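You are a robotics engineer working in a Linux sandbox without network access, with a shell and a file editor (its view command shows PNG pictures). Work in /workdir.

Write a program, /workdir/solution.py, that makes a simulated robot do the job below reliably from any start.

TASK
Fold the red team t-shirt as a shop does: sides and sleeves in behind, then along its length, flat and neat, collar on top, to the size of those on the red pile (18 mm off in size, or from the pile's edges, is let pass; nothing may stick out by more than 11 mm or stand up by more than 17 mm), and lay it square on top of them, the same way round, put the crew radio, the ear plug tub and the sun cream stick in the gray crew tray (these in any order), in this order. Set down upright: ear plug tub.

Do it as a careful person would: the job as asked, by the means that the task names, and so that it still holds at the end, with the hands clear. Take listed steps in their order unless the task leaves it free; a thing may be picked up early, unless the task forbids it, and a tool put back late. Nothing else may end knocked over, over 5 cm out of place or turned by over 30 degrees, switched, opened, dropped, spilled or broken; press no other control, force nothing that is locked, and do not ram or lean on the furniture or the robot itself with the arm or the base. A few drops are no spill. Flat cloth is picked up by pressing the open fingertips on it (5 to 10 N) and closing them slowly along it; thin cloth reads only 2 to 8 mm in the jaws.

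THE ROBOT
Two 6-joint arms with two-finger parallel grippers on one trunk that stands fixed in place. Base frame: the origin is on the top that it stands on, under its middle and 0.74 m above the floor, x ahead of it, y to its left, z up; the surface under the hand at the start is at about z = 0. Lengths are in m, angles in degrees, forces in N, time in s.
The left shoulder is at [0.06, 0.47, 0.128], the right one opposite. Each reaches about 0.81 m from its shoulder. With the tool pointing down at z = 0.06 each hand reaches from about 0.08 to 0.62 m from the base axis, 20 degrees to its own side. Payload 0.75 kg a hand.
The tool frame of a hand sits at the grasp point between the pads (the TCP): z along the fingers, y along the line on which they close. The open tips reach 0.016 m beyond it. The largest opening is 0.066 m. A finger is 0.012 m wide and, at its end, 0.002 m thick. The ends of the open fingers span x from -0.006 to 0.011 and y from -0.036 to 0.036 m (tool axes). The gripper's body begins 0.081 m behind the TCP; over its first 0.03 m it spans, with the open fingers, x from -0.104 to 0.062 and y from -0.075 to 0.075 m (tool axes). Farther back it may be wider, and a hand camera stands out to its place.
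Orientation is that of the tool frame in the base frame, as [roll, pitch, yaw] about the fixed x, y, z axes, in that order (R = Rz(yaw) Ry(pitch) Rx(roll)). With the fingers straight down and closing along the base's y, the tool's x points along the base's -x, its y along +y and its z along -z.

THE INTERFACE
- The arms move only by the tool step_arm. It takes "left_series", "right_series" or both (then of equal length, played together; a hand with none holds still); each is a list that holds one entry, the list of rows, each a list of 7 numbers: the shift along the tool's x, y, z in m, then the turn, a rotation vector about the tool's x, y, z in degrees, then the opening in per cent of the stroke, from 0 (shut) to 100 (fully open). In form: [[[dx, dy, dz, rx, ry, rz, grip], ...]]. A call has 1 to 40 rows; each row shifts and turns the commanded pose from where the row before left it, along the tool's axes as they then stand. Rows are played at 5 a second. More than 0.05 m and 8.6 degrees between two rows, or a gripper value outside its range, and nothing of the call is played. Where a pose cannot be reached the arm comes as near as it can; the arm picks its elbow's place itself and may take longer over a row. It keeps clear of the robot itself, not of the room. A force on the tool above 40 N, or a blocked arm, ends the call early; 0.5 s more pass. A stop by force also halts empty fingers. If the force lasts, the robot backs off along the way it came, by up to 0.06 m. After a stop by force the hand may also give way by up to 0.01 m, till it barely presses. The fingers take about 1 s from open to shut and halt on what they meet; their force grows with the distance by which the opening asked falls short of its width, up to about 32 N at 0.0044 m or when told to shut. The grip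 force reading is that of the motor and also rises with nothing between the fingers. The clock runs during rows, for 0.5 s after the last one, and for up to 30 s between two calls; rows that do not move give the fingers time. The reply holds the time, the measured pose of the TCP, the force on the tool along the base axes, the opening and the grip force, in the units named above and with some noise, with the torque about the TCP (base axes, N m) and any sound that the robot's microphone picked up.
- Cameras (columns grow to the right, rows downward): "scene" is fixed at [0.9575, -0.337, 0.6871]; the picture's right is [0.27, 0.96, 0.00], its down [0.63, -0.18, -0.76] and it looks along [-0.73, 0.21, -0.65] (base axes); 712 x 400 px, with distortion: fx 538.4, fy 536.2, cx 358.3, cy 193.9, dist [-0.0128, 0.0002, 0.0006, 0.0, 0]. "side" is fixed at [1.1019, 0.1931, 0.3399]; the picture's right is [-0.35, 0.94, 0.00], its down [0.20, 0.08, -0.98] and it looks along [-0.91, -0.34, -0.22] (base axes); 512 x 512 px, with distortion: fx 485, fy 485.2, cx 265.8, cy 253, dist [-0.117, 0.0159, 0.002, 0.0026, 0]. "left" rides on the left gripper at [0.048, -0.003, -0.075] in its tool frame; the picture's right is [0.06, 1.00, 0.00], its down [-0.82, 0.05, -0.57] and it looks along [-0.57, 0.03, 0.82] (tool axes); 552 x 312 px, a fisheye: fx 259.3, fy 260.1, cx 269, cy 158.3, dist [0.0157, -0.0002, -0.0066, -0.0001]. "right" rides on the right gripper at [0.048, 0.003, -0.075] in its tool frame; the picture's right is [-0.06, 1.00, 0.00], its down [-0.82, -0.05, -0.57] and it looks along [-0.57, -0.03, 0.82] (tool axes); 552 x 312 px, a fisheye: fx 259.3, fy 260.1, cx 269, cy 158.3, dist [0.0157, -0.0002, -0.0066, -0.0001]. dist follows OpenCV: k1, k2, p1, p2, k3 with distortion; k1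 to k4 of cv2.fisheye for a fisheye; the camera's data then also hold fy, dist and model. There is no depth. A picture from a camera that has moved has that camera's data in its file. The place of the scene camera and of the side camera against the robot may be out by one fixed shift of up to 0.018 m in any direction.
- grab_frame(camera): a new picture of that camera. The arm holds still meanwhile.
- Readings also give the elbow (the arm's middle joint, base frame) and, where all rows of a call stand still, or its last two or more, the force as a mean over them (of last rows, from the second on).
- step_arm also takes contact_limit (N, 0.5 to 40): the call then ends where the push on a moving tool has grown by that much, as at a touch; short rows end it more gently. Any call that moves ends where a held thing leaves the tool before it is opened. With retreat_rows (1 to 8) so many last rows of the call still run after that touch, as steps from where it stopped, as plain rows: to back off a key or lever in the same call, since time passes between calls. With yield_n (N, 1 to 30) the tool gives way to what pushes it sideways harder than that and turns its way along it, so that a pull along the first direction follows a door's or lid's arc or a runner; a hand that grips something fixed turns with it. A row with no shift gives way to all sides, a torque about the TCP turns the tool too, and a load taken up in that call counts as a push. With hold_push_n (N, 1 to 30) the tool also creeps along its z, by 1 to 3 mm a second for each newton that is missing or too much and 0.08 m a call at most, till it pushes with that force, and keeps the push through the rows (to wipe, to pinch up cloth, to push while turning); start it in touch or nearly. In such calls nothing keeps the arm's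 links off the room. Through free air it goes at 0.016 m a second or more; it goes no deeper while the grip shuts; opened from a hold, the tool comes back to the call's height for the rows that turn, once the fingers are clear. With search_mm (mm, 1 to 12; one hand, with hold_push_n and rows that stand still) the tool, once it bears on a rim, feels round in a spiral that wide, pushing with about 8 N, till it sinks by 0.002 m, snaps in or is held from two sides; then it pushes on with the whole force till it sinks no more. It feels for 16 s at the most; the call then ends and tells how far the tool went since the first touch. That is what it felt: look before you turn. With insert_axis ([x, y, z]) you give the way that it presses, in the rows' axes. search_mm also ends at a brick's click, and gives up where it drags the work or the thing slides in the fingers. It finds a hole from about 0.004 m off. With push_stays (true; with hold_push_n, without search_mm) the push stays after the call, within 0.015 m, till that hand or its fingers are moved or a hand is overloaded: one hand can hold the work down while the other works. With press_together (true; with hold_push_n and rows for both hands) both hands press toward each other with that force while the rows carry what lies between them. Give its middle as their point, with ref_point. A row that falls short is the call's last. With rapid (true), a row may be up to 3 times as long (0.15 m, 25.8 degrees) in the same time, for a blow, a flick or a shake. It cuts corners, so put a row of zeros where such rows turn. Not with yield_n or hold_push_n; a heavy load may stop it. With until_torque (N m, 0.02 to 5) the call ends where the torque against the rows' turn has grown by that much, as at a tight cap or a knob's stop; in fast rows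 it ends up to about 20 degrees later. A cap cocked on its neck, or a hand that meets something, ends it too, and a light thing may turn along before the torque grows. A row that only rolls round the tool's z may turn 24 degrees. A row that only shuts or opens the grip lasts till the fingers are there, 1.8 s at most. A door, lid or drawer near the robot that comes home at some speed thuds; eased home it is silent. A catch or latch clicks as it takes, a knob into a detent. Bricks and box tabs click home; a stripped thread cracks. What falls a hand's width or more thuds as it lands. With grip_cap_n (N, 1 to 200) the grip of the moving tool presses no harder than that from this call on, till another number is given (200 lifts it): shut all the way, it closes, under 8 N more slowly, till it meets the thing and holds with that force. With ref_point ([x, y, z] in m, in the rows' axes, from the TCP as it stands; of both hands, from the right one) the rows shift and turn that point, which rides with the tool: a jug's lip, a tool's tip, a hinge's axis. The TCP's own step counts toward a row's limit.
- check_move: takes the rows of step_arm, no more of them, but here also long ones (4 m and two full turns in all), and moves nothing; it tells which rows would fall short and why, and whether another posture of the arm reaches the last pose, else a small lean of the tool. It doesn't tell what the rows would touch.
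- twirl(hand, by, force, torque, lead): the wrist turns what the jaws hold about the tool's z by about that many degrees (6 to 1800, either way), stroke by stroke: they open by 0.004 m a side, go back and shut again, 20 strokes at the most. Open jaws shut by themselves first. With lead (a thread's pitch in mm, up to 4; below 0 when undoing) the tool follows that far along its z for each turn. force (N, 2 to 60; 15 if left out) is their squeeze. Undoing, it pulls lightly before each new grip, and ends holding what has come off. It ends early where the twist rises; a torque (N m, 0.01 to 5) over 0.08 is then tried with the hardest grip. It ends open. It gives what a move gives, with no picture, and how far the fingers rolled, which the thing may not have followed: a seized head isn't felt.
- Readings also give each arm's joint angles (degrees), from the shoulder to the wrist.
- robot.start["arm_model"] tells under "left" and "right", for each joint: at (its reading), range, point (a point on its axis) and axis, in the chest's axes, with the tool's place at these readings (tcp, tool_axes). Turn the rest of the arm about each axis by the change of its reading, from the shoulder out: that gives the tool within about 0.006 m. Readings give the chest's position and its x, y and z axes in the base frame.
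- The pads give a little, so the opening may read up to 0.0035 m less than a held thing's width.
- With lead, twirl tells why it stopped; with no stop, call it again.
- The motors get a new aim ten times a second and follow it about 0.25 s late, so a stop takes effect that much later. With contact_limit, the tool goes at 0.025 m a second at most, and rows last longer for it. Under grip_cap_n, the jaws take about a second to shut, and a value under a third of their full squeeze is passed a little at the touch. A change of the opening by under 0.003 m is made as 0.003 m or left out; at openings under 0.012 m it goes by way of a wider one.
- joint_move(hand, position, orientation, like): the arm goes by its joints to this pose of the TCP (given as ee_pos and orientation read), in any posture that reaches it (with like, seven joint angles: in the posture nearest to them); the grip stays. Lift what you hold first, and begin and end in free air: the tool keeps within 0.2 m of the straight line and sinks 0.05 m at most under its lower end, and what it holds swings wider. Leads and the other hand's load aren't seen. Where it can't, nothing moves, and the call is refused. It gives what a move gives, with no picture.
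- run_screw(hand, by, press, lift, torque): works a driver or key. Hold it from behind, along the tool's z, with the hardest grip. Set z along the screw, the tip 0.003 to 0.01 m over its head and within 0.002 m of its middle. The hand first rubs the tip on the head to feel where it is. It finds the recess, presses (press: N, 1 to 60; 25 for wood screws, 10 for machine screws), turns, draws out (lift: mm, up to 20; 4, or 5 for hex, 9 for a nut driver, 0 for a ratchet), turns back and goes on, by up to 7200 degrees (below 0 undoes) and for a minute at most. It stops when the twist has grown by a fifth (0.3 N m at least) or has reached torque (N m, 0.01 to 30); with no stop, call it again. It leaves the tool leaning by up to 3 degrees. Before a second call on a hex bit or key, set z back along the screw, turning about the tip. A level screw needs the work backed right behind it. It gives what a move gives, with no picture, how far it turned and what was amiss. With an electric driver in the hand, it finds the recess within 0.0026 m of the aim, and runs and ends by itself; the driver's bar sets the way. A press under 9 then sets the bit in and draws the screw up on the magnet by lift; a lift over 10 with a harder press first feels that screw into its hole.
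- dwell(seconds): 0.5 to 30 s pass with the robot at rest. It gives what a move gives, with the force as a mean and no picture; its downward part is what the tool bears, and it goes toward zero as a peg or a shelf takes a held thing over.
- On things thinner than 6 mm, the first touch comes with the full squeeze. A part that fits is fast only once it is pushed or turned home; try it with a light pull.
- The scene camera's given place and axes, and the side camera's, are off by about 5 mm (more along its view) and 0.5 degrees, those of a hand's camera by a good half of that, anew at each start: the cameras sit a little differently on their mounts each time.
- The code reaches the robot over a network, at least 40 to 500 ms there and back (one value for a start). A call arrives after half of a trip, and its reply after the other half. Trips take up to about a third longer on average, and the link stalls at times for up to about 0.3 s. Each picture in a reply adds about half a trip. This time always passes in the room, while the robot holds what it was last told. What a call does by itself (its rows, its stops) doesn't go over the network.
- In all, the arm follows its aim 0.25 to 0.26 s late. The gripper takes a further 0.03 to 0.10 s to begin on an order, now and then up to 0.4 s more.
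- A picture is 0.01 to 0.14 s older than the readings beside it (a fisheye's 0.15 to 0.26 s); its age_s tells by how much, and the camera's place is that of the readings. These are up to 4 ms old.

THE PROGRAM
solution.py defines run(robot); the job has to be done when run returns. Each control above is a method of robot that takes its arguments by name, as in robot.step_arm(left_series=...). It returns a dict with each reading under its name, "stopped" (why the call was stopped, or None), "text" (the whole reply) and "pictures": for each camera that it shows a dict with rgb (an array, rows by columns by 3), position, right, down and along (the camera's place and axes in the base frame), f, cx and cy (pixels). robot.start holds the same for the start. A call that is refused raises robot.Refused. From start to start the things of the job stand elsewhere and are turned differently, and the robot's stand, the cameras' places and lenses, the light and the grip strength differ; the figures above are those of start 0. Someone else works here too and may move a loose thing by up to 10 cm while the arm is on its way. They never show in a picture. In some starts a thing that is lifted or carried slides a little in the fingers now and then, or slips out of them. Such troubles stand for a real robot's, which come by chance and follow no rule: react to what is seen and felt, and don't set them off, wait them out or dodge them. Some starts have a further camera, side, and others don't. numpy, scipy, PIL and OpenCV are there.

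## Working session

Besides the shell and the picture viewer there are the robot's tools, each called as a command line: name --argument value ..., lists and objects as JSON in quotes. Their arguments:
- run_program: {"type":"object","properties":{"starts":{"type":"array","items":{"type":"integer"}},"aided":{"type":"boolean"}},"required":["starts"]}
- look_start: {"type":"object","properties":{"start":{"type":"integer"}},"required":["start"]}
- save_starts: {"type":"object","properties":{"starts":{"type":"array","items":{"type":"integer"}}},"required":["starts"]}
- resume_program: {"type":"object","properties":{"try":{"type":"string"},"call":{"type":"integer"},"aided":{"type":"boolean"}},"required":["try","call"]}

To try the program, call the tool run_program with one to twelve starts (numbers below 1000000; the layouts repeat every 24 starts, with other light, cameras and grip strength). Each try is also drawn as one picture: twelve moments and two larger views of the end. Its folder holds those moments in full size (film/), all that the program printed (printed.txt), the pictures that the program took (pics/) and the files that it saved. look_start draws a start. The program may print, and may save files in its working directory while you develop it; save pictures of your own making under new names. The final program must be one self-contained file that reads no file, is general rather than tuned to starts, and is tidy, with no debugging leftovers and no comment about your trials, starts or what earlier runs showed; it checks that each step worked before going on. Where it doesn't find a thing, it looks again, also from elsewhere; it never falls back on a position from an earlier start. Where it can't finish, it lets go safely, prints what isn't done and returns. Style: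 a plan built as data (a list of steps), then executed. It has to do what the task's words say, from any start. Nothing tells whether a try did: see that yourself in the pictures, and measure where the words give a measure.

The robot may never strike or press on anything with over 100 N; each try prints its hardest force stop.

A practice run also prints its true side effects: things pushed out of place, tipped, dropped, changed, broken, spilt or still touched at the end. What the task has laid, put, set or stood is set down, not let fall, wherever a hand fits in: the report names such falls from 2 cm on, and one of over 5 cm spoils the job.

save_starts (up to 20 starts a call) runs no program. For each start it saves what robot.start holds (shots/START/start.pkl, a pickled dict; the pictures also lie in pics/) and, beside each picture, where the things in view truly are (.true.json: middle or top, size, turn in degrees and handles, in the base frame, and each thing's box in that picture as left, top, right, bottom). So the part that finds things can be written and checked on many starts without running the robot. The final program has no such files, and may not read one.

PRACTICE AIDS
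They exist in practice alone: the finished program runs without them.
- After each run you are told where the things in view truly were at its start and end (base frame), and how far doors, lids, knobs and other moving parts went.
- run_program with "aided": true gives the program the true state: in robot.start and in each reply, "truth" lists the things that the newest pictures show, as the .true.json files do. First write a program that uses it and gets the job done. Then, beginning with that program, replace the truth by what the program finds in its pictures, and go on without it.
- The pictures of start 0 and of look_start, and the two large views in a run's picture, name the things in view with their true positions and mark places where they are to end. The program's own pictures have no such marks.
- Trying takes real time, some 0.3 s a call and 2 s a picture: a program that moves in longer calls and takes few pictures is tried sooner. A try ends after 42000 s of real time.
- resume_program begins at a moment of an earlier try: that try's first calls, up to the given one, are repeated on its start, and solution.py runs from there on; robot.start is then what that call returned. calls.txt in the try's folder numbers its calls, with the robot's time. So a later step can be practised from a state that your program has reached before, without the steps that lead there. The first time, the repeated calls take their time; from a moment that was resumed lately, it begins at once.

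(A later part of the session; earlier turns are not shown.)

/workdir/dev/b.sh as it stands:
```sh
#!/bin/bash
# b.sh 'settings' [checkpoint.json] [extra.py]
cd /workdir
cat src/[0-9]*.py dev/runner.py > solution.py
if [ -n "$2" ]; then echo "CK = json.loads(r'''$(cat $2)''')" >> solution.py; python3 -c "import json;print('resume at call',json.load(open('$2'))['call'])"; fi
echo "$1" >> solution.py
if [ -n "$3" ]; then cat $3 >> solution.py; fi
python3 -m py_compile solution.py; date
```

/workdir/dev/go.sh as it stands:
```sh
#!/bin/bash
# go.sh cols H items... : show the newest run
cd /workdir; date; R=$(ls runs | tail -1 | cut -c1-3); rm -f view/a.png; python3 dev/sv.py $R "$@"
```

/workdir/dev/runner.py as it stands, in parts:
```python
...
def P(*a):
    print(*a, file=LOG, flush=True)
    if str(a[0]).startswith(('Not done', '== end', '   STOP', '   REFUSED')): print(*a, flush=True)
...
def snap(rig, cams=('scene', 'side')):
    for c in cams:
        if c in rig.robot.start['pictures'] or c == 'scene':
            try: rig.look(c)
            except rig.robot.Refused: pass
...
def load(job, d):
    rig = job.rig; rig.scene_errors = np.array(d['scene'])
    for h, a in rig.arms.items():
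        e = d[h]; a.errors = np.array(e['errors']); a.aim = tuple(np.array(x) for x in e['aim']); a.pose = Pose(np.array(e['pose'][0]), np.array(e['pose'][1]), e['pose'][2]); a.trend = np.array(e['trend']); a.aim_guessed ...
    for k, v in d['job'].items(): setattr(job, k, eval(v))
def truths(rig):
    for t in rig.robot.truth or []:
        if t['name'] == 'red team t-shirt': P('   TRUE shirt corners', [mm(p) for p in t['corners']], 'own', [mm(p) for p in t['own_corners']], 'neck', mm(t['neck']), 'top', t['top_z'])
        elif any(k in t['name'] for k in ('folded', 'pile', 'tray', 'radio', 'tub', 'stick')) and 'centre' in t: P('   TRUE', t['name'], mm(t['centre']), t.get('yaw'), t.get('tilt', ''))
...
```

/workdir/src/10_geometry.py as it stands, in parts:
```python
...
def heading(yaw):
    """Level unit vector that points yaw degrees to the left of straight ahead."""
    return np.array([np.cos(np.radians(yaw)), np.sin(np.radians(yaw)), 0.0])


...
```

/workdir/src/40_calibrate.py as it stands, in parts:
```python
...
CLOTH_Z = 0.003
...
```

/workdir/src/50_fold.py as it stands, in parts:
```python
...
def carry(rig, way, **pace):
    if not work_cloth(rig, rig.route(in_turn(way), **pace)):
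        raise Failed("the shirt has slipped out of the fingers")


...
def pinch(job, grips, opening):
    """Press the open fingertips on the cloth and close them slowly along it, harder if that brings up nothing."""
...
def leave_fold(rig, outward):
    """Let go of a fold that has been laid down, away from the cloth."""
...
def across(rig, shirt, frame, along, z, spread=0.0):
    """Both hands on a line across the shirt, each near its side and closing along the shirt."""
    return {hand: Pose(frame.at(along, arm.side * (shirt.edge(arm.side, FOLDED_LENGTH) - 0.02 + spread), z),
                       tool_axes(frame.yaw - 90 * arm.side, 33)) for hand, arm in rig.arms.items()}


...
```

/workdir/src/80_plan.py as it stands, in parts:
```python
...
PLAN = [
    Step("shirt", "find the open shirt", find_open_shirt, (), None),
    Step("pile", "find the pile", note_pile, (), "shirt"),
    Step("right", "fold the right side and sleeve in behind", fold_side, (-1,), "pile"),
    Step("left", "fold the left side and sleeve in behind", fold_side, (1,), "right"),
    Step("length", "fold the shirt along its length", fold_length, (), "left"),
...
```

```bash
cd /workdir; D=runs/$(ls runs | tail -1); grep -v "TRUE \(crew\|ear\|sun\|gray\)\|shirt guess" $D/log.txt | cut -c1-200; CR=0.15 B=0.1,0.66,-0.13,0.16 dev/go.sh 5 300 lay
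```

```text
== lay t=219 real=524 call=122
   match (100,30,0.7) 0.65
   pinch #127 t=225.5 l [320, 111, 29] e[-1, 2, 0] F[1, 0, 2] w40.0 | r [322, -64, 33] e[-1, -1, 4] F[2, -1, 3] w39.7
   work_cloth #128 t=229.7 l [320, 108, 16] e[-1, 0, 1] F[1, -2, -4] w6.2 | r [321, -62, 17] e[-3, 1, 2] F[0, 1, -5] w6.7
   work_cloth #129 t=231.0 l [347, 113, 59] e[-1, 2, -1] F[0, -2, -6] w6.2 | r [346, -61, 60] e[-5, 3, 0] F[1, 2, -5] w6.7
  at -0.145 0.06
   TRUE shirt corners [[349, 138, 53], [166, 139, 10], [169, -90, 4], [347, -88, 46]] own [[305, -39, 2], [303, 64, 1], [219, 11, 10], [247, 52, 13]] neck [150, 29, 2] top 0.08
   TRUE folded team t-shirt [491, 25, 31] 92.0 0
   TRUE folded team t-shirt [489, 28, 10] 91.0 0
   work_cloth #132 t=233.1 l [365, 113, 110] e[-3, 2, 0] F[0, -2, -4] w6.2 | r [367, -62, 109] e[-3, 2, -1] F[1, 2, -4] w6.7
  at -0.125 0.11
   TRUE shirt corners [[368, 138, 104], [216, 139, 10], [220, -87, 1], [370, -88, 95]] own [[357, -40, 2], [353, 67, 1], [272, 12, 9], [303, 52, 14]] neck [202, 30, 2] top 0.13
   TRUE folded team t-shirt [491, 25, 31] 92.0 0
   TRUE folded team t-shirt [489, 28, 10] 91.0 0
   work_cloth #135 t=235.3 l [411, 114, 130] e[-2, 1, 0] F[-6, 3, -1] w6.2 | r [413, -61, 132] e[-2, 3, 2] F[-5, -4, -1] w6.7
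  at -0.08 0.13
   TRUE shirt corners [[413, 138, 122], [263, 133, 14], [278, -92, 5], [415, -87, 117]] own [[371, -37, 2], [362, 67, 2], [322, 12, 21], [352, 49, 23]] neck [260, 26, 2] top 0.151
   TRUE folded team t-shirt [491, 25, 31] 92.0 0
   TRUE folded team t-shirt [489, 28, 10] 91.0 0
   work_cloth #138 t=237.2 l [449, 113, 134] e[-4, 1, -1] F[-7, 3, -2] w6.2 | r [452, -60, 137] e[-3, 3, 2] F[-7, -5, -1] w6.7
  at -0.04 0.135
   TRUE shirt corners [[452, 138, 126], [304, 136, 11], [314, -93, 14], [453, -87, 123]] own [[372, -36, 2], [362, 66, 1], [356, 12, 24], [383, 49, 29]] neck [300, 24, 2] top 0.156
   TRUE folded team t-shirt [519, 19, 31] 89.0 0
   TRUE folded team t-shirt [489, 28, 10] 91.0 0
   work_cloth #141 t=239.1 l [490, 113, 138] e[-3, 0, -2] F[-7, 3, -2] w6.2 | r [491, -62, 143] e[-4, 1, 3] F[-9, -5, -3] w6.7
  at 0.0 0.14
   TRUE shirt corners [[492, 137, 131], [339, 135, 21], [344, -93, 28], [492, -89, 147]] own [[371, -37, 1], [357, 68, 2], [387, 13, 38], [411, 48, 49]] neck [336, 25, 2] top 0.161
   TRUE folded team t-shirt [524, 19, 31] 88.0 0
   TRUE folded team t-shirt [489, 28, 10] 91.0 0
   work_cloth #144 t=241.1 l [519, 113, 141] e[-4, -1, -2] F[-9, 5, -1] w6.2 | r [522, -61, 145] e[-4, 1, 2] F[-11, -6, -3] w6.7
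  at 0.03 0.143
   TRUE shirt corners [[522, 137, 133], [361, 135, 38], [372, -94, 33], [523, -88, 149]] own [[364, -37, 8], [361, 69, 20], [412, 12, 49], [439, 48, 49]] neck [362, 26, 12] top 0.163
   TRUE folded team t-shirt [524, 19, 31] 88.0 0
   TRUE folded team t-shirt [489, 28, 10] 91.0 0
   work_cloth #147 t=243.2 l [545, 114, 144] e[-3, 0, -1] F[-11, 4, -2] w6.2 | r [545, -60, 147] e[-5, 2, 2] F[7, 4, 3] w6.7
  at 0.055 0.145
   TRUE shirt corners [[548, 138, 136], [382, 134, 19], [395, -93, 44], [546, -87, 132]] own [[379, -36, 29], [380, 70, 32], [435, 14, 51], [463, 50, 51]] neck [379, 25, 28] top 0.165
   TRUE folded team t-shirt [524, 19, 31] 88.0 0
   TRUE folded team t-shirt [489, 28, 10] 91.0 0
   work_cloth #150 t=245.1 l [574, 115, 110] e[-4, 1, 0] F[-13, 6, -3] w6.2 | r [577, -58, 112] e[-3, 3, 2] F[-12, -6, -1] w6.7
  at 0.085 0.11
   TRUE shirt corners [[577, 139, 101], [391, 133, 23], [391, -80, 31], [578, -85, 97]] own [[390, -38, 35], [390, 69, 36], [447, 13, 51], [474, 50, 47]] neck [389, 25, 33] top 0.131
   TRUE folded team t-shirt [524, 19, 31] 88.0 0
   TRUE folded team t-shirt [489, 28, 10] 91.0 0
   work_cloth #153 t=247.3 l [591, 114, 60] e[-4, -1, 0] F[-12, 5, 0] w6.2 | r [595, -58, 61] e[-3, 3, 1] F[-10, -4, 1] w6.7
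  at 0.102 0.06
   TRUE shirt corners [[593, 138, 51], [392, 135, 25], [396, -87, 25], [594, -86, 64]] own [[390, -38, 37], [391, 71, 37], [448, 14, 53], [474, 50, 47]] neck [390, 26, 39] top 0.081
   TRUE folded team t-shirt [524, 19, 31] 88.0 0
   TRUE folded team t-shirt [489, 28, 10] 91.0 0
   TRUE shirt corners [[610, 135, 45], [393, 134, 24], [396, -87, 26], [614, -83, 61]] own [[391, -39, 38], [391, 70, 37], [448, 14, 52], [474, 50, 47]] neck [390, 25, 39] top 0.068
== end t=254 real=1002 call=159
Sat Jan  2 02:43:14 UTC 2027
```

View /workdir/view/a.png

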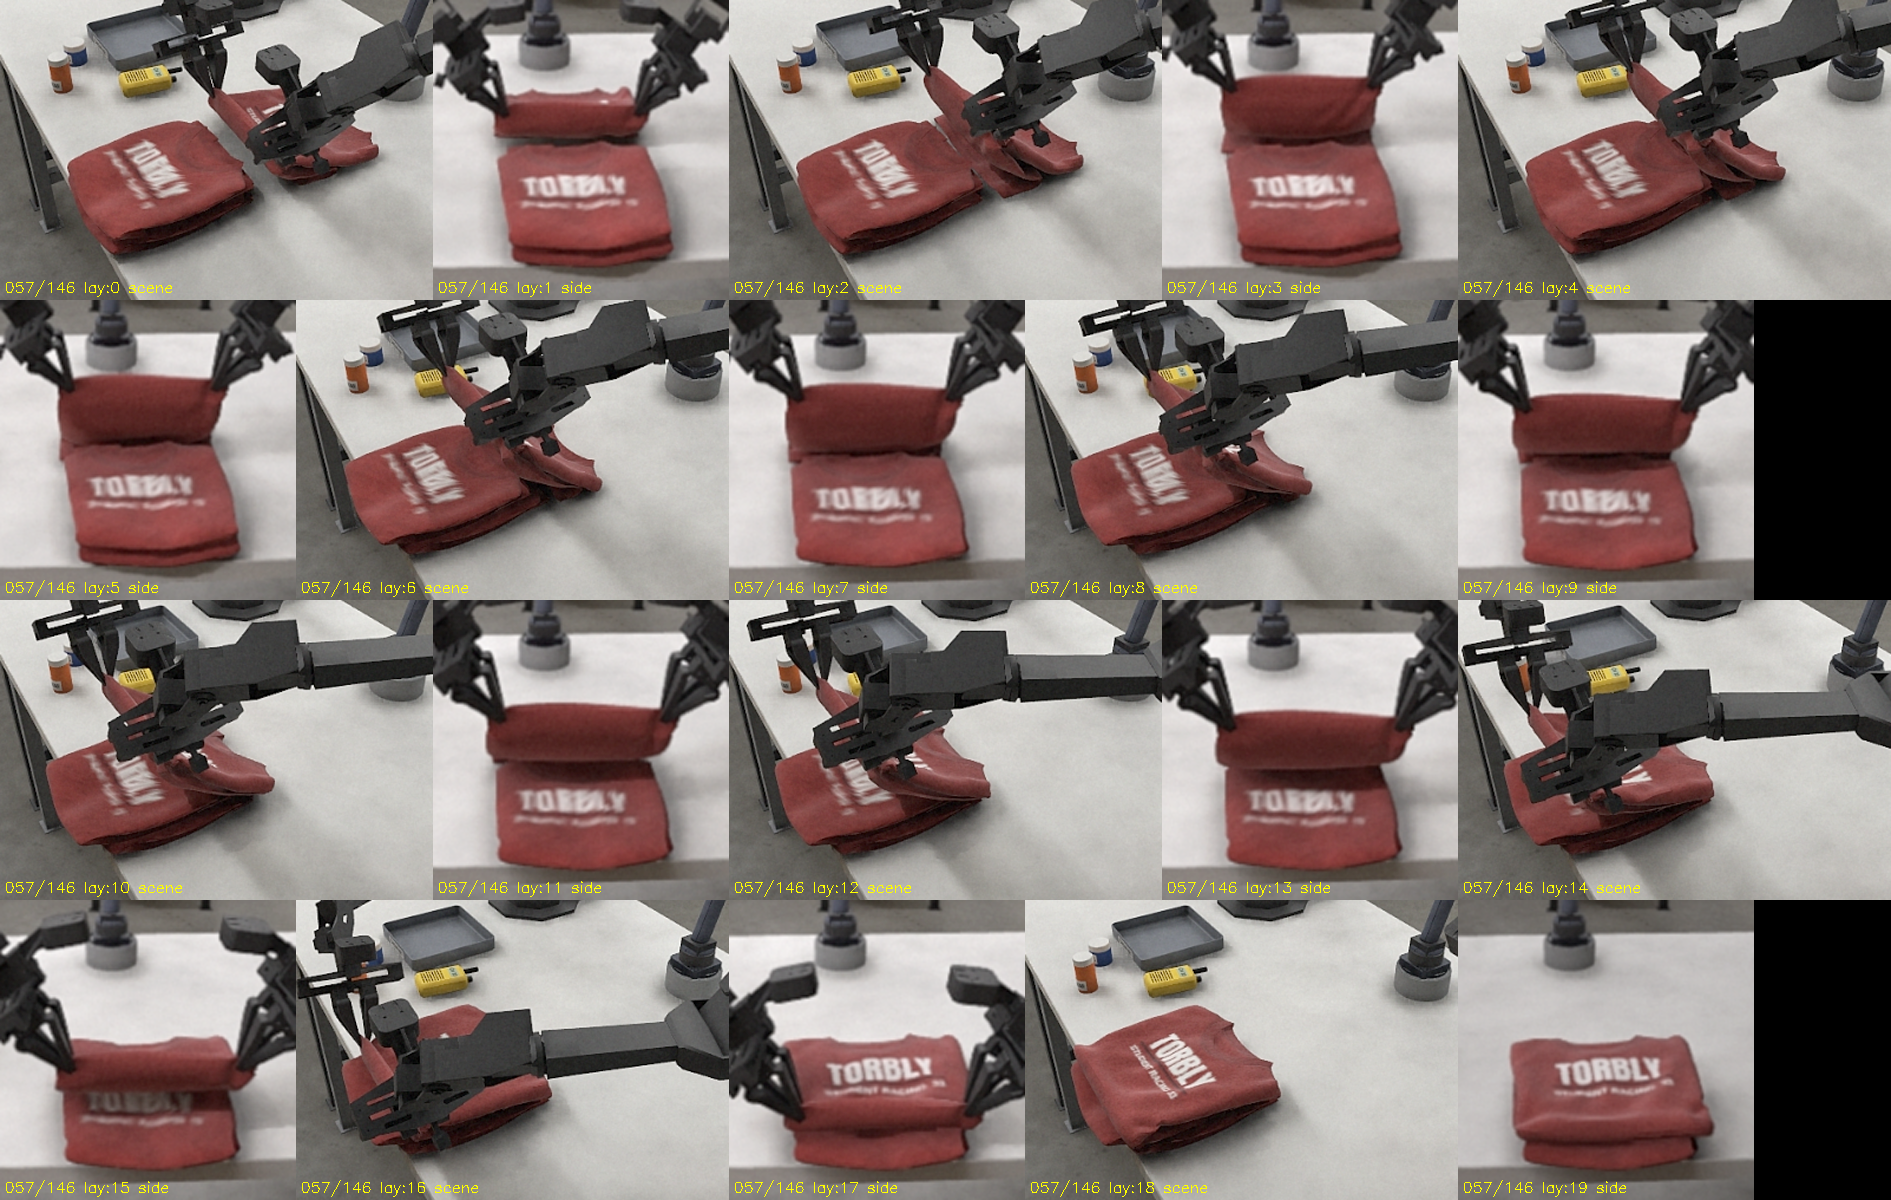

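```bash
cd /workdir
cat > dev/x_lay.py <<'EOF'
def lay_stages(job):
    rig, pile = job.rig, job.pile
    shirt = job.shirt
    g = across(rig, shirt, shirt.frame, shirt.length - 0.014, CLOTH_Z + 0.004)
    pinch(job, g, 0.04)
    VIEWS.clear()
    for part in STROKE_X:
        carry(rig, [across(rig, shirt, pile, along, z, 0.002) for along, z in part], speed=0.12)
        P('  at', part[-1]); snap(rig); truths(rig)
    leave_fold(rig, heading(pile.yaw))
PLAN[6] = PLAN[6]._replace(action=lay_stages)
EOF
dev/b.sh "STOP='lay'; SIDES=(); STROKE_X=[[(-0.145, 0.06), (-0.125, 0.11), (-0.09,0.145),(-0.062,0.172)],[(-0.035,0.187)],[(0.01,0.178)],[(0.055,0.15),(0.085, 0.11), (0.102, 0.06)]]" runs/056_start146/ck_fetch.json dev/x_lay.py
```

```text
resume at call 122
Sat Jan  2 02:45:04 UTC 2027
```

resume_program --try "056_start146" --call 122 --aided true

```text
start 146: the program ran to its end; ended at 248 s after 22 calls; force stops 0; side effects: te pile was pushed out of place; picture: runs/058_start146/film.png
truly, at the start (base frame, m): red team t-shirt middle [0.321, 0.0, 0.002], its own corners (two of the hem, then the upper outer ends) [[0.581, -0.182, 0.002], [0.581, 0.182, 0.003], [0.194, 0.274, 0.003], [0.194, -0.274, 0.003]], the middle of its top edge [0.097, 0.0, 0.002], 100% lying open; crew radio middle [0.384, -0.236, 0.015], turned 80.0 degrees; gray crew tray top [0.335, -0.4, 0.004], turned 90.0 degrees; ear plug tub middle [0.477, -0.397, 0.023], turned 66.0 degrees; sun cream stick middle [0.53, -0.316, 0.035], turned 85.0 degrees; folded team t-shirt middle [0.406, 0.4, 0.031], turned 89.0 degrees; folded team t-shirt middle [0.409, 0.398, 0.01], turned 87.0 degrees; gray crew tray middle [0.335, -0.4, 0.015], turned 90.0 degrees
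truly, at the end (base frame, m): red team t-shirt middle [0.507, 0.027, 0.051], its own corners (two of the hem, then the upper outer ends) [[0.389, -0.037, 0.05], [0.39, 0.074, 0.051], [0.447, 0.016, 0.053], [0.475, 0.05, 0.047]], the middle of its top edge [0.389, 0.027, 0.049], 30% lying open; crew radio middle [0.384, -0.236, 0.015], turned 80.0 degrees; gray crew tray top [0.335, -0.4, 0.004], turned 90.0 degrees; ear plug tub middle [0.477, -0.397, 0.023], turned 66.0 degrees; sun cream stick middle [0.53, -0.316, 0.035], turned 85.0 degrees; gray crew tray middle [0.335, -0.4, 0.015], turned 90.0 degrees
== end t=247 real=331 call=144
```

```bash
cd /workdir; D=runs/$(ls runs | tail -1); grep  "TRUE \(shirt\|folded\)\|  at\|STOP\|==" $D/log.txt | cut -c1-200; CR=0.19 B=0.2,0.66,-0.13,0.16 dev/go.sh 5 300 lay:0,2,4,6,8,1,3,5,7,9
```

```text
== lay t=219 real=0 call=122
  at (-0.062, 0.172)
   TRUE shirt corners [[430, 137, 163], [316, 133, 13], [319, -92, 24], [435, -92, 168]] own [[371, -40, 2], [362, 64, 2], [360, 10, 42], [386, 47, 56]] neck [316, 21, 2] top 0.193
   TRUE folded team t-shirt [491, 25, 31] 92.0 0
   TRUE folded team t-shirt [489, 28, 10] 91.0 0
  at (-0.035, 0.187)
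   TRUE shirt corners [[458, 139, 180], [342, 135, 30], [341, -89, 40], [461, -90, 181]] own [[360, -39, 2], [352, 69, 8], [384, 14, 57], [409, 49, 70]] neck [350, 26, 6] top 0.207
   TRUE folded team t-shirt [491, 25, 31] 92.0 0
   TRUE folded team t-shirt [489, 28, 10] 91.0 0
  at (0.01, 0.178)
   TRUE shirt corners [[503, 139, 169], [372, 144, 34], [367, -91, 50], [506, -89, 172]] own [[366, -38, 17], [362, 71, 19], [406, 15, 61], [431, 50, 72]] neck [364, 26, 19] top 0.197
   TRUE folded team t-shirt [503, 22, 31] 90.0 0
   TRUE folded team t-shirt [489, 28, 10] 91.0 0
  at (0.102, 0.06)
   TRUE shirt corners [[595, 137, 54], [392, 136, 32], [390, -92, 41], [596, -88, 51]] own [[389, -37, 50], [390, 74, 51], [448, 16, 53], [476, 50, 47]] neck [389, 27, 49] top 0.081
   TRUE folded team t-shirt [509, 21, 31] 89.0 0
   TRUE folded team t-shirt [489, 28, 10] 91.0 0
   TRUE shirt corners [[615, 132, 55], [392, 136, 31], [390, -91, 40], [613, -83, 62]] own [[389, -37, 50], [390, 74, 51], [447, 16, 53], [475, 50, 47]] neck [389, 27, 49] top 0.068
== end t=247 real=331 call=144
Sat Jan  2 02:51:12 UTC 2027
```

View /workdir/view/a.png

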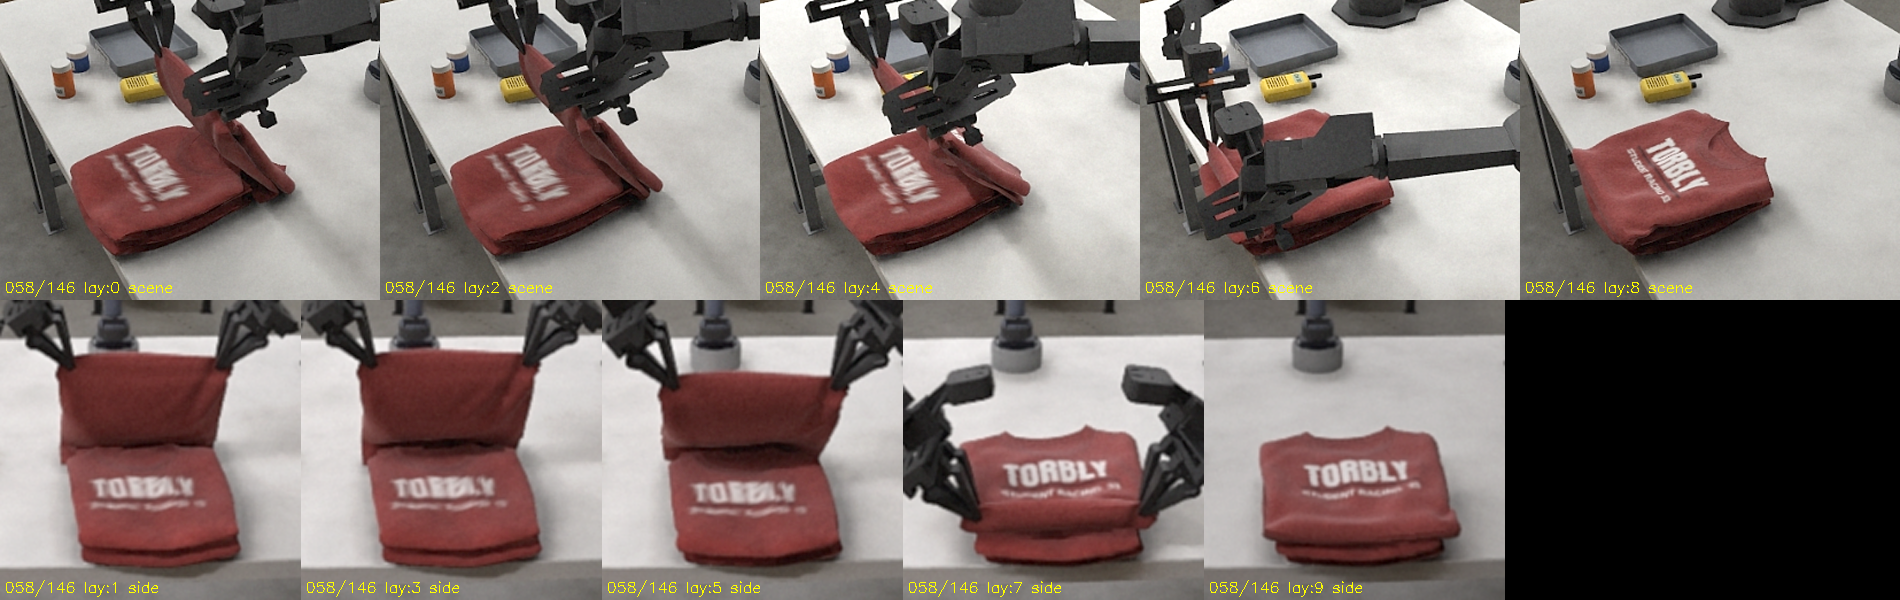

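```bash
cd /workdir; ls runs | tail -1
dev/b.sh "STOP='lay'; SIDES=('lay',); STROKE_X=[[(-0.145, 0.06), (-0.125, 0.11), (-0.09,0.145),(-0.062,0.172),(-0.04,0.2),(-0.022,0.222)],[(0.0,0.212),(0.04,0.175)],[(0.07,0.132),(0.093, 0.09), (0.102, 0.06)]]" runs/056_start146/ck_fetch.json dev/x_lay.py
```

```text
058_start146
resume at call 122
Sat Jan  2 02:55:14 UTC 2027
```

resume_program --try "056_start146" --call 122 --aided true

```text
start 146: the program ran to its end; ended at 259 s after 27 calls; force stops 0; side effects: te pile was pushed out of place; picture: runs/059_start146/film.png
truly, at the start (base frame, m): red team t-shirt middle [0.321, 0.0, 0.002], its own corners (two of the hem, then the upper outer ends) [[0.581, -0.182, 0.002], [0.581, 0.182, 0.003], [0.194, 0.274, 0.003], [0.194, -0.274, 0.003]], the middle of its top edge [0.097, 0.0, 0.002], 100% lying open; crew radio middle [0.384, -0.236, 0.015], turned 80.0 degrees; gray crew tray top [0.335, -0.4, 0.004], turned 90.0 degrees; ear plug tub middle [0.477, -0.397, 0.023], turned 66.0 degrees; sun cream stick middle [0.53, -0.316, 0.035], turned 85.0 degrees; folded team t-shirt middle [0.406, 0.4, 0.031], turned 89.0 degrees; folded team t-shirt middle [0.409, 0.398, 0.01], turned 87.0 degrees; gray crew tray middle [0.335, -0.4, 0.015], turned 90.0 degrees
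truly, at the end (base frame, m): red team t-shirt middle [0.512, 0.028, 0.051], its own corners (two of the hem, then the upper outer ends) [[0.394, -0.033, 0.051], [0.393, 0.077, 0.051], [0.452, 0.021, 0.05], [0.48, 0.05, 0.047]], the middle of its top edge [0.395, 0.032, 0.049], 30% lying open; crew radio middle [0.384, -0.236, 0.015], turned 80.0 degrees; gray crew tray top [0.335, -0.4, 0.004], turned 90.0 degrees; ear plug tub middle [0.477, -0.397, 0.023], turned 66.0 degrees; sun cream stick middle [0.53, -0.316, 0.035], turned 85.0 degrees; gray crew tray middle [0.335, -0.4, 0.015], turned 90.0 degrees
== end t=258 real=265 call=149
```

```bash
cd /workdir; D=runs/$(ls runs | tail -1); grep  "TRUE \(shirt\|folded\)\|  at\|STOP\|==" $D/log.txt | cut -c1-200; CR=0.19 B=0.25,0.66,-0.13,0.16 dev/go.sh 4 300 lay:0,2,-2,-1,-8,-7,-4,-3
```

```text
== lay t=219 real=0 call=122
  at (-0.022, 0.222)
   TRUE shirt corners [[471, 137, 213], [387, 146, 50], [371, -81, 61], [472, -90, 216]] own [[376, -36, 37], [375, 74, 37], [421, 18, 75], [440, 48, 95]] neck [379, 28, 38] top 0.242
   TRUE folded team t-shirt [508, 23, 31] 90.0 0
   TRUE folded team t-shirt [489, 28, 10] 91.0 0
  at (0.04, 0.175)
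   TRUE shirt corners [[535, 138, 168], [401, 142, 48], [390, -86, 41], [535, -89, 168]] own [[392, -32, 51], [390, 74, 50], [450, 21, 50], [475, 51, 62]] neck [394, 30, 51] top 0.195
   TRUE folded team t-shirt [508, 23, 31] 90.0 0
   TRUE folded team t-shirt [489, 28, 10] 91.0 0
  at (0.102, 0.06)
   TRUE shirt corners [[598, 137, 54], [397, 135, 30], [392, -88, 43], [597, -88, 54]] own [[394, -34, 51], [394, 77, 51], [452, 21, 50], [480, 50, 47]] neck [394, 32, 49] top 0.083
   TRUE folded team t-shirt [508, 23, 31] 90.0 0
   TRUE folded team t-shirt [489, 28, 10] 91.0 0
   TRUE shirt corners [[617, 134, 46], [397, 136, 30], [392, -88, 43], [616, -85, 61]] own [[394, -33, 51], [393, 77, 51], [452, 21, 50], [480, 50, 47]] neck [395, 32, 49] top 0.071
== end t=258 real=265 call=149
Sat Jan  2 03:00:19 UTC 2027
```

View /workdir/view/a.png

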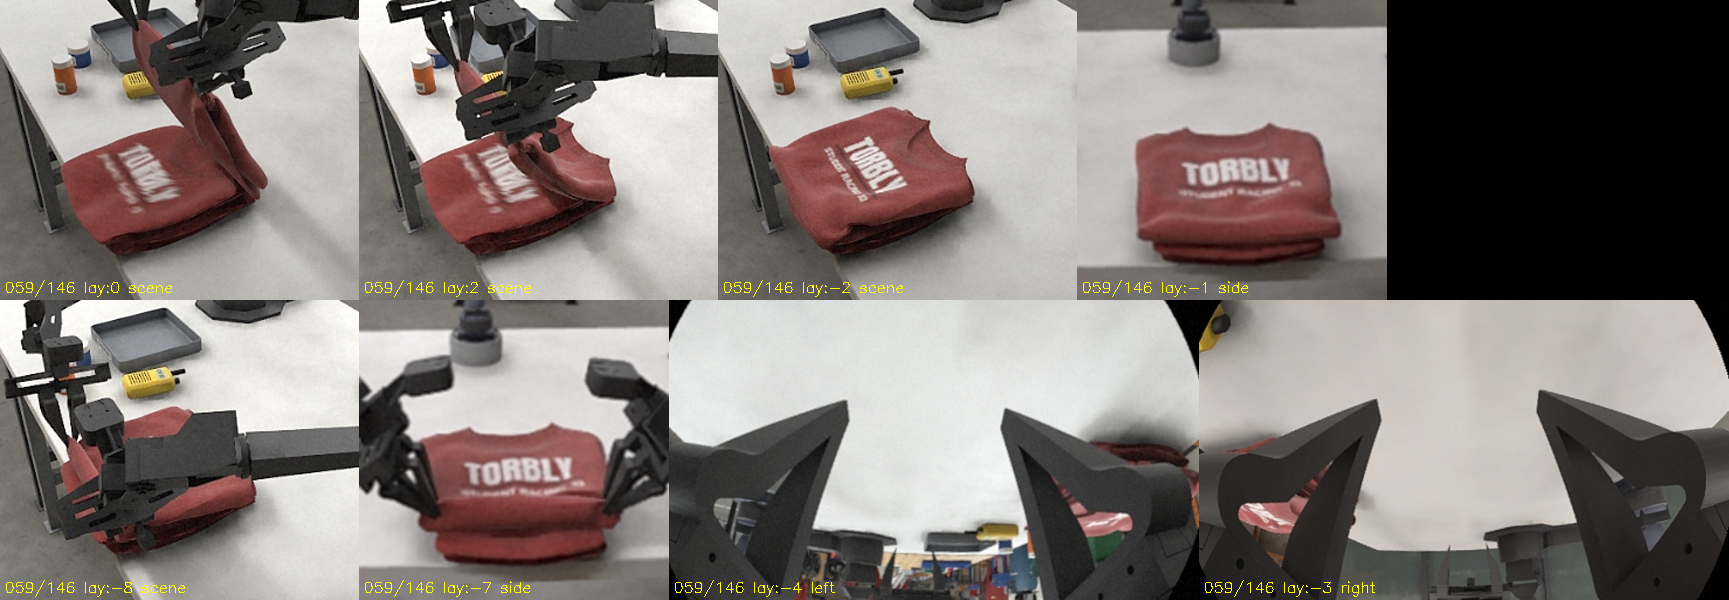

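```bash
cd /workdir
dev/b.sh "STOP='lay'; SIDES=(); STROKE_X=[[(-0.145, 0.06), (-0.125, 0.11), (-0.092,0.145),(-0.07,0.175)],[(-0.072,0.21),(-0.066,0.24)],[(-0.035,0.235),(-0.005,0.212),(0.035,0.175),(0.066,0.132),(0.089, 0.09), (0.099, 0.06)]]" runs/056_start146/ck_fetch.json dev/x_lay.py
```

```text
resume at call 122
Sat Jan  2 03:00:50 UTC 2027
```

resume_program --try "056_start146" --call 122 --aided true

```text
start 146: the program ran to its end; ended at 251 s after 22 calls; force stops 0; side effects: te pile was pushed out of place; picture: runs/060_start146/film.png
truly, at the start (base frame, m): red team t-shirt middle [0.321, 0.0, 0.002], its own corners (two of the hem, then the upper outer ends) [[0.581, -0.182, 0.002], [0.581, 0.182, 0.003], [0.194, 0.274, 0.003], [0.194, -0.274, 0.003]], the middle of its top edge [0.097, 0.0, 0.002], 100% lying open; crew radio middle [0.384, -0.236, 0.015], turned 80.0 degrees; gray crew tray top [0.335, -0.4, 0.004], turned 90.0 degrees; ear plug tub middle [0.477, -0.397, 0.023], turned 66.0 degrees; sun cream stick middle [0.53, -0.316, 0.035], turned 85.0 degrees; folded team t-shirt middle [0.406, 0.4, 0.031], turned 89.0 degrees; folded team t-shirt middle [0.409, 0.398, 0.01], turned 87.0 degrees; gray crew tray middle [0.335, -0.4, 0.015], turned 90.0 degrees
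truly, at the end (base frame, m): red team t-shirt middle [0.504, 0.031, 0.05], its own corners (two of the hem, then the upper outer ends) [[0.383, -0.033, 0.052], [0.385, 0.078, 0.051], [0.436, 0.042, 0.049], [0.463, 0.045, 0.047]], the middle of its top edge [0.389, 0.037, 0.049], 31% lying open; crew radio middle [0.384, -0.236, 0.015], turned 80.0 degrees; gray crew tray top [0.335, -0.4, 0.004], turned 90.0 degrees; ear plug tub middle [0.477, -0.397, 0.023], turned 66.0 degrees; sun cream stick middle [0.53, -0.316, 0.035], turned 85.0 degrees; gray crew tray middle [0.335, -0.4, 0.015], turned 90.0 degrees
   STOP 128 step_arm stopped in row 7 (left hand): the held thing left the tool; the commanded pose is now the measured one | time_s: 228.7 left_ee_pos: [0.3189, 0.1161, 0.0227] left_orientation: [178.9, 34.2, 89.7] left_ft_force: [-0.9, 1.7, 4.1] left_wrist_torque: [0.05, -0.12, 0.02] left_width: 0.0167 left_grip_force: 3.8 left_joint angles: [43.4, 16.0, 0.0, 119.0, 52.5, 30.0, -89.6] left_elbow: [0.1622, 0.3741, 0.4] ri
== end t=250 real=245 call=144
```

```bash
cd /workdir; D=runs/$(ls runs | tail -1); grep  "TRUE \(shirt\|folded\)\|  at\|STOP\|==" $D/log.txt | cut -c1-200; CR=0.19 B=0.25,0.66,-0.13,0.16 dev/go.sh 4 330 lay:0,2,4,-2,1,3,5,-1
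```

```text
== lay t=219 real=0 call=122
   STOP 128 step_arm stopped in row 7 (left hand): the held thing left the tool; the commanded pose is now the measured one | time_s: 228.7 left_ee_pos: [0.3189, 0.1161, 0.0227] left_orientation: [178
  at (-0.07, 0.175)
   TRUE shirt corners [[425, 134, 162], [319, 147, 17], [311, -81, 16], [425, -86, 153]] own [[368, -34, 1], [362, 69, 2], [356, 21, 39], [382, 52, 54]] neck [311, 36, 2] top 0.19
   TRUE folded team t-shirt [491, 25, 31] 92.0 0
   TRUE folded team t-shirt [489, 28, 10] 91.0 0
  at (-0.066, 0.24)
   TRUE shirt corners [[362, 164, 71], [338, -73, 68], [429, -88, 208], [438, 125, 198]] own [[358, -32, 36], [360, 76, 41], [398, 41, 75], [413, 42, 98]] neck [363, 35, 40] top 0.255
   TRUE folded team t-shirt [491, 25, 31] 92.0 0
   TRUE folded team t-shirt [489, 28, 10] 91.0 0
  at (0.099, 0.06)
   TRUE shirt corners [[591, 134, 49], [415, 163, 35], [382, -87, 45], [590, -86, 60]] own [[384, -33, 52], [385, 78, 51], [436, 42, 49], [463, 45, 47]] neck [389, 37, 49] top 0.079
   TRUE folded team t-shirt [491, 25, 31] 92.0 0
   TRUE folded team t-shirt [489, 28, 10] 91.0 0
   TRUE shirt corners [[610, 132, 39], [415, 163, 36], [382, -87, 44], [610, -84, 57]] own [[383, -33, 52], [385, 78, 51], [436, 42, 49], [463, 45, 47]] neck [389, 37, 49] top 0.07
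== end t=250 real=245 call=144
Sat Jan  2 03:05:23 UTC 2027
```

View /workdir/view/a.png

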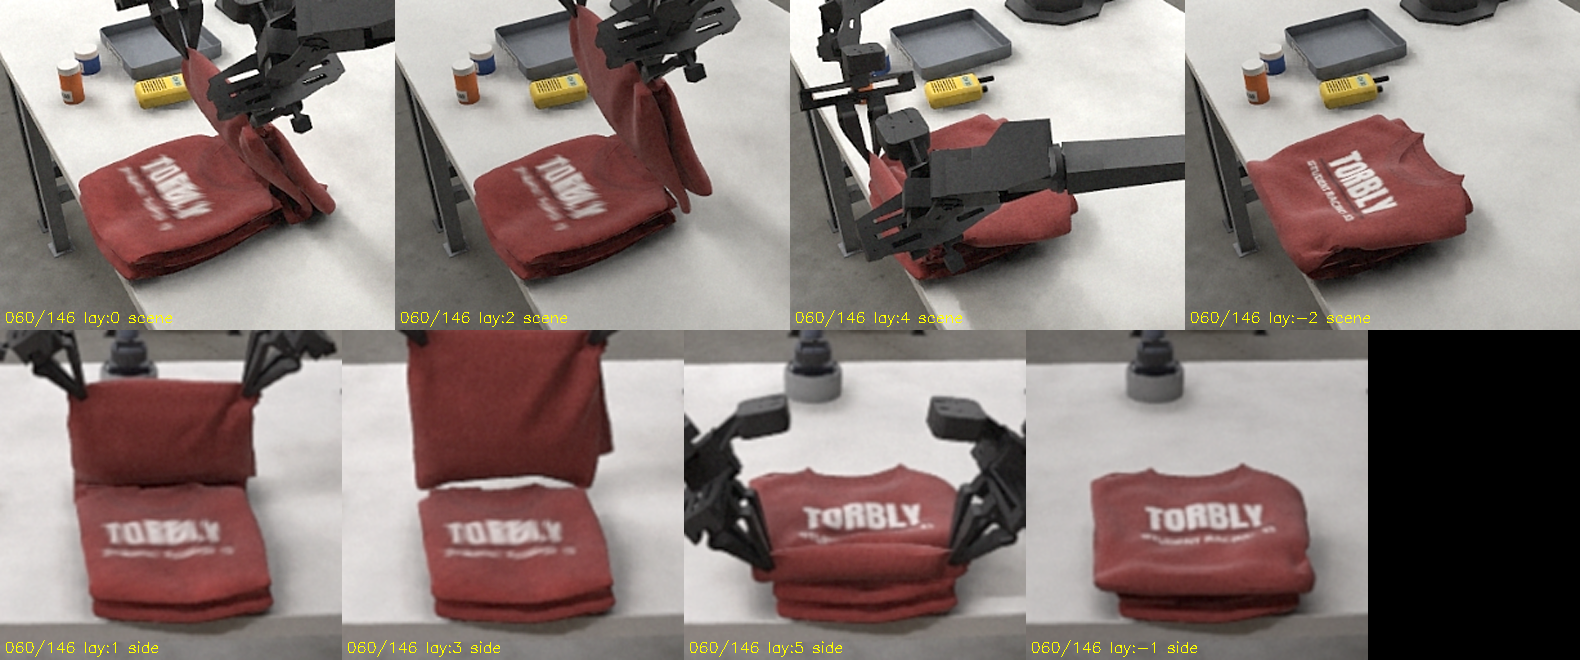

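```bash
cd /workdir; for d in runs/05[0456]*; do echo $d; awk '/^== /{s=$2} /TRUE shirt/ && (s=="fetch")' $d/log.txt | cut -c1-170; done
```

```text
runs/050_start105
runs/054_start128
   TRUE shirt corners [[337, 143, 15], [132, 151, 12], [129, -66, 5], [331, -67, 8]] own [[285, -9, 1], [278, 80, 1], [191, -9, 9], [210, 78, 18]] neck [115, 40, 2] top 0
runs/055_start144
   TRUE shirt corners [[338, 144, 11], [134, 151, 11], [126, -70, 9], [341, -58, 13]] own [[286, -7, 1], [278, 57, 1], [193, -8, 8], [199, 81, 4]] neck [115, 39, 2] top 0
runs/056_start133
   TRUE shirt corners [[329, 140, 18], [114, 151, 13], [115, -66, 6], [329, -63, 16]] own [[277, 7, 1], [263, 84, 1], [177, -6, 7], [189, 77, 3]] neck [101, 40, 2] top 0.
runs/056_start146
   TRUE shirt corners [[329, 132, 15], [123, 129, 10], [124, -88, 8], [329, -90, 15]] own [[286, -39, 1], [273, 61, 1], [183, 5, 5], [210, 47, 15]] neck [109, 22, 2] top 
```

```bash
cd /workdir; for d in runs/05[456]*; do echo $d; awk '/^== /{s=$2} s=="return" && /shirt (guess|fit)|push_pile/' $d/log.txt | awk '/push_pile/{n++; if(n%2==0) p=$4" "$5$6$7" "$8$9$10; next} /guess/{g=$3; next} {print "   ",p, "guess",g,"fit",$3}'; done
```

```text
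runs/054_start128
    r [487,91,17] e[9,-6,8] guess (334,196,-0.5) fit (344,196,-3.4)
    r [485,103,14] e[3,-1,5] guess (343,211,-3.4) fit (348,213,-3.6)
    l [463,128,15] e[0,-7,6] guess (346,237,-3.6) fit (347,252,-6.4)
    l [465,323,7] e[1,-5,-2] guess (289,400,8.1) fit (314,411,8.8)
    l [450,367,6] e[4,0,-3] guess (216,485,-14.9) fit (206,462,-9.1)
    l [274,392,7] e[2,-3,-2] guess (220,514,-17.3) fit (216,520,-15.8)
    l [407,559,8] e[3,4,-1] guess (216,517,-17.4) fit (214,510,-16.7)
    l [270,394,8] e[2,-3,-1] guess (217,518,-18.0) fit (218,525,-18.9)
runs/055_start144
    r [511,50,13] e[6,-6,4] guess (356,146,3.0) fit (353,153,1.1)
    r [504,74,14] e[7,-5,5] guess (351,162,1.5) fit (355,177,-0.1)
    r [481,100,12] e[4,-3,3] guess (352,201,0.7) fit (354,207,-0.6)
    l [451,156,8] e[-2,-3,-1] guess (346,257,1.3) fit (353,281,-4.8)
    l [488,370,8] e[0,-4,-1] guess (298,404,20.7) fit (312,423,19.6)
    l [438,490,9] e[1,-3,0] guess (248,492,30.6) fit (255,506,31.4)
    l [454,621,10] e[1,3,1] guess (237,496,30.0) fit (228,501,27.9)
    l [312,644,10] e[-1,4,1] guess (233,492,27.9) fit (230,492,27.2)
runs/056_start133
    r [516,30,13] e[8,-7,4] guess (353,122,4.6) fit (353,124,5.6)
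    r [487,61,8] e[1,-3,-1] guess (347,148,6.5) fit (350,151,10.7)
    r [449,90,9] e[3,-2,0] guess (341,176,11.6) fit (342,208,0.0)
    l [464,149,11] e[-2,-4,2] guess (337,245,1.4) fit (336,256,2.9)
    l [462,322,10] e[-1,-4,1] guess (356,435,-4.7) fit (340,431,1.3)
    l [509,523,10] e[-2,5,1] guess (342,428,-0.4) fit (341,424,0.2)
runs/056_start146
    r [510,37,16] e[9,-5,7] guess (344,127,4.6) fit (352,136,2.3)
    r [487,75,15] e[7,-4,6] guess (344,170,3.6) fit (354,177,2.4)
    r [468,96,12] e[2,-2,3] guess (351,193,3.0) fit (352,207,0.3)
    l [452,159,6] e[-4,-1,-3] guess (343,257,2.2) fit (352,288,-5.6)
    l [487,319,7] e[-2,-2,-2] guess (312,398,6.6) fit (330,409,9.7)
    l [551,438,18] e[4,11,9] guess (299,408,7.0) fit (280,421,3.7)
    l [457,499,6] e[-3,4,-3] guess (283,404,-0.3) fit (277,400,0.0)
```

```bash
cd /workdir; python3 -c "
import cv2
im=cv2.imread('runs/059_start146/film.png'); print(im.shape); cv2.imwrite('view/a.png', cv2.resize(im[615:],None,fx=1.4,fy=1.4,interpolation=cv2.INTER_CUBIC))"; python3 -c "
import json,glob
for f in glob.glob('/workdir/shots/2/pics/*scene*.true.json'):
    d=json.load(open(f)); print(d.keys())
    for t in d['things']: print({k:v for k,v in t.items() if k not in ('box',)})
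" | cut -c1-420
```

```text
(1000, 1280, 3)
dict_keys(['time_s', 'things'])
{'name': 'red team t-shirt', 'centre': [0.321, 0.0, 0.002], 'corners': [[0.581, 0.182, 0.003], [0.194, 0.274, 0.003], [0.194, -0.274, 0.003], [0.581, -0.182, 0.002]], 'top_z': 0.007, 'own_corners': [[0.581, -0.182, 0.002], [0.581, 0.182, 0.003], [0.194, 0.274, 0.003], [0.194, -0.274, 0.003]], 'lies_open': 1.0, 'neck': [0.097, 0.0, 0.002]}
{'name': 'crew radio', 'centre': [0.384, -0.236, 0.015], 'size': [0.052, 0.12, 0.03], 'yaw': 80.0, 'tilt': 0, 'foot_top_z': [0.0, 0.03]}
{'name': 'gray crew tray', 'top': [0.335, -0.4, 0.004], 'size': [0.174, 0.174], 'yaw': 90.0}
{'name': 'ear plug tub', 'centre': [0.477, -0.397, 0.023], 'size': [0.042, 0.042, 0.045], 'yaw': 66.0, 'tilt': 0, 'foot_top_z': [0.0, 0.045]}
{'name': 'sun cream stick', 'centre': [0.53, -0.316, 0.035], 'size': [0.036, 0.036, 0.07], 'yaw': 85.0, 'tilt': 0, 'foot_top_z': [0.0, 0.07]}
{'name': 'folded team t-shirt', 'centre': [0.406, 0.4, 0.031], 'size': [0.215, 0.244, 0.021], 'yaw': 89.0, 'tilt': 0, 'foot_top_z': [0.021, 0.041]}
{'name': 'folded team t-shirt', 'centre': [0.409, 0.398, 0.01], 'size': [0.215, 0.244, 0.021], 'yaw': 87.0, 'tilt': 0, 'foot_top_z': [-0.002, 0.022]}
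{'name': 'gray crew tray', 'centre': [0.335, -0.4, 0.015], 'size': [0.18, 0.18, 0.03], 'yaw': 90.0, 'tilt': 0, 'foot_top_z': [0.0, 0.03]}
```

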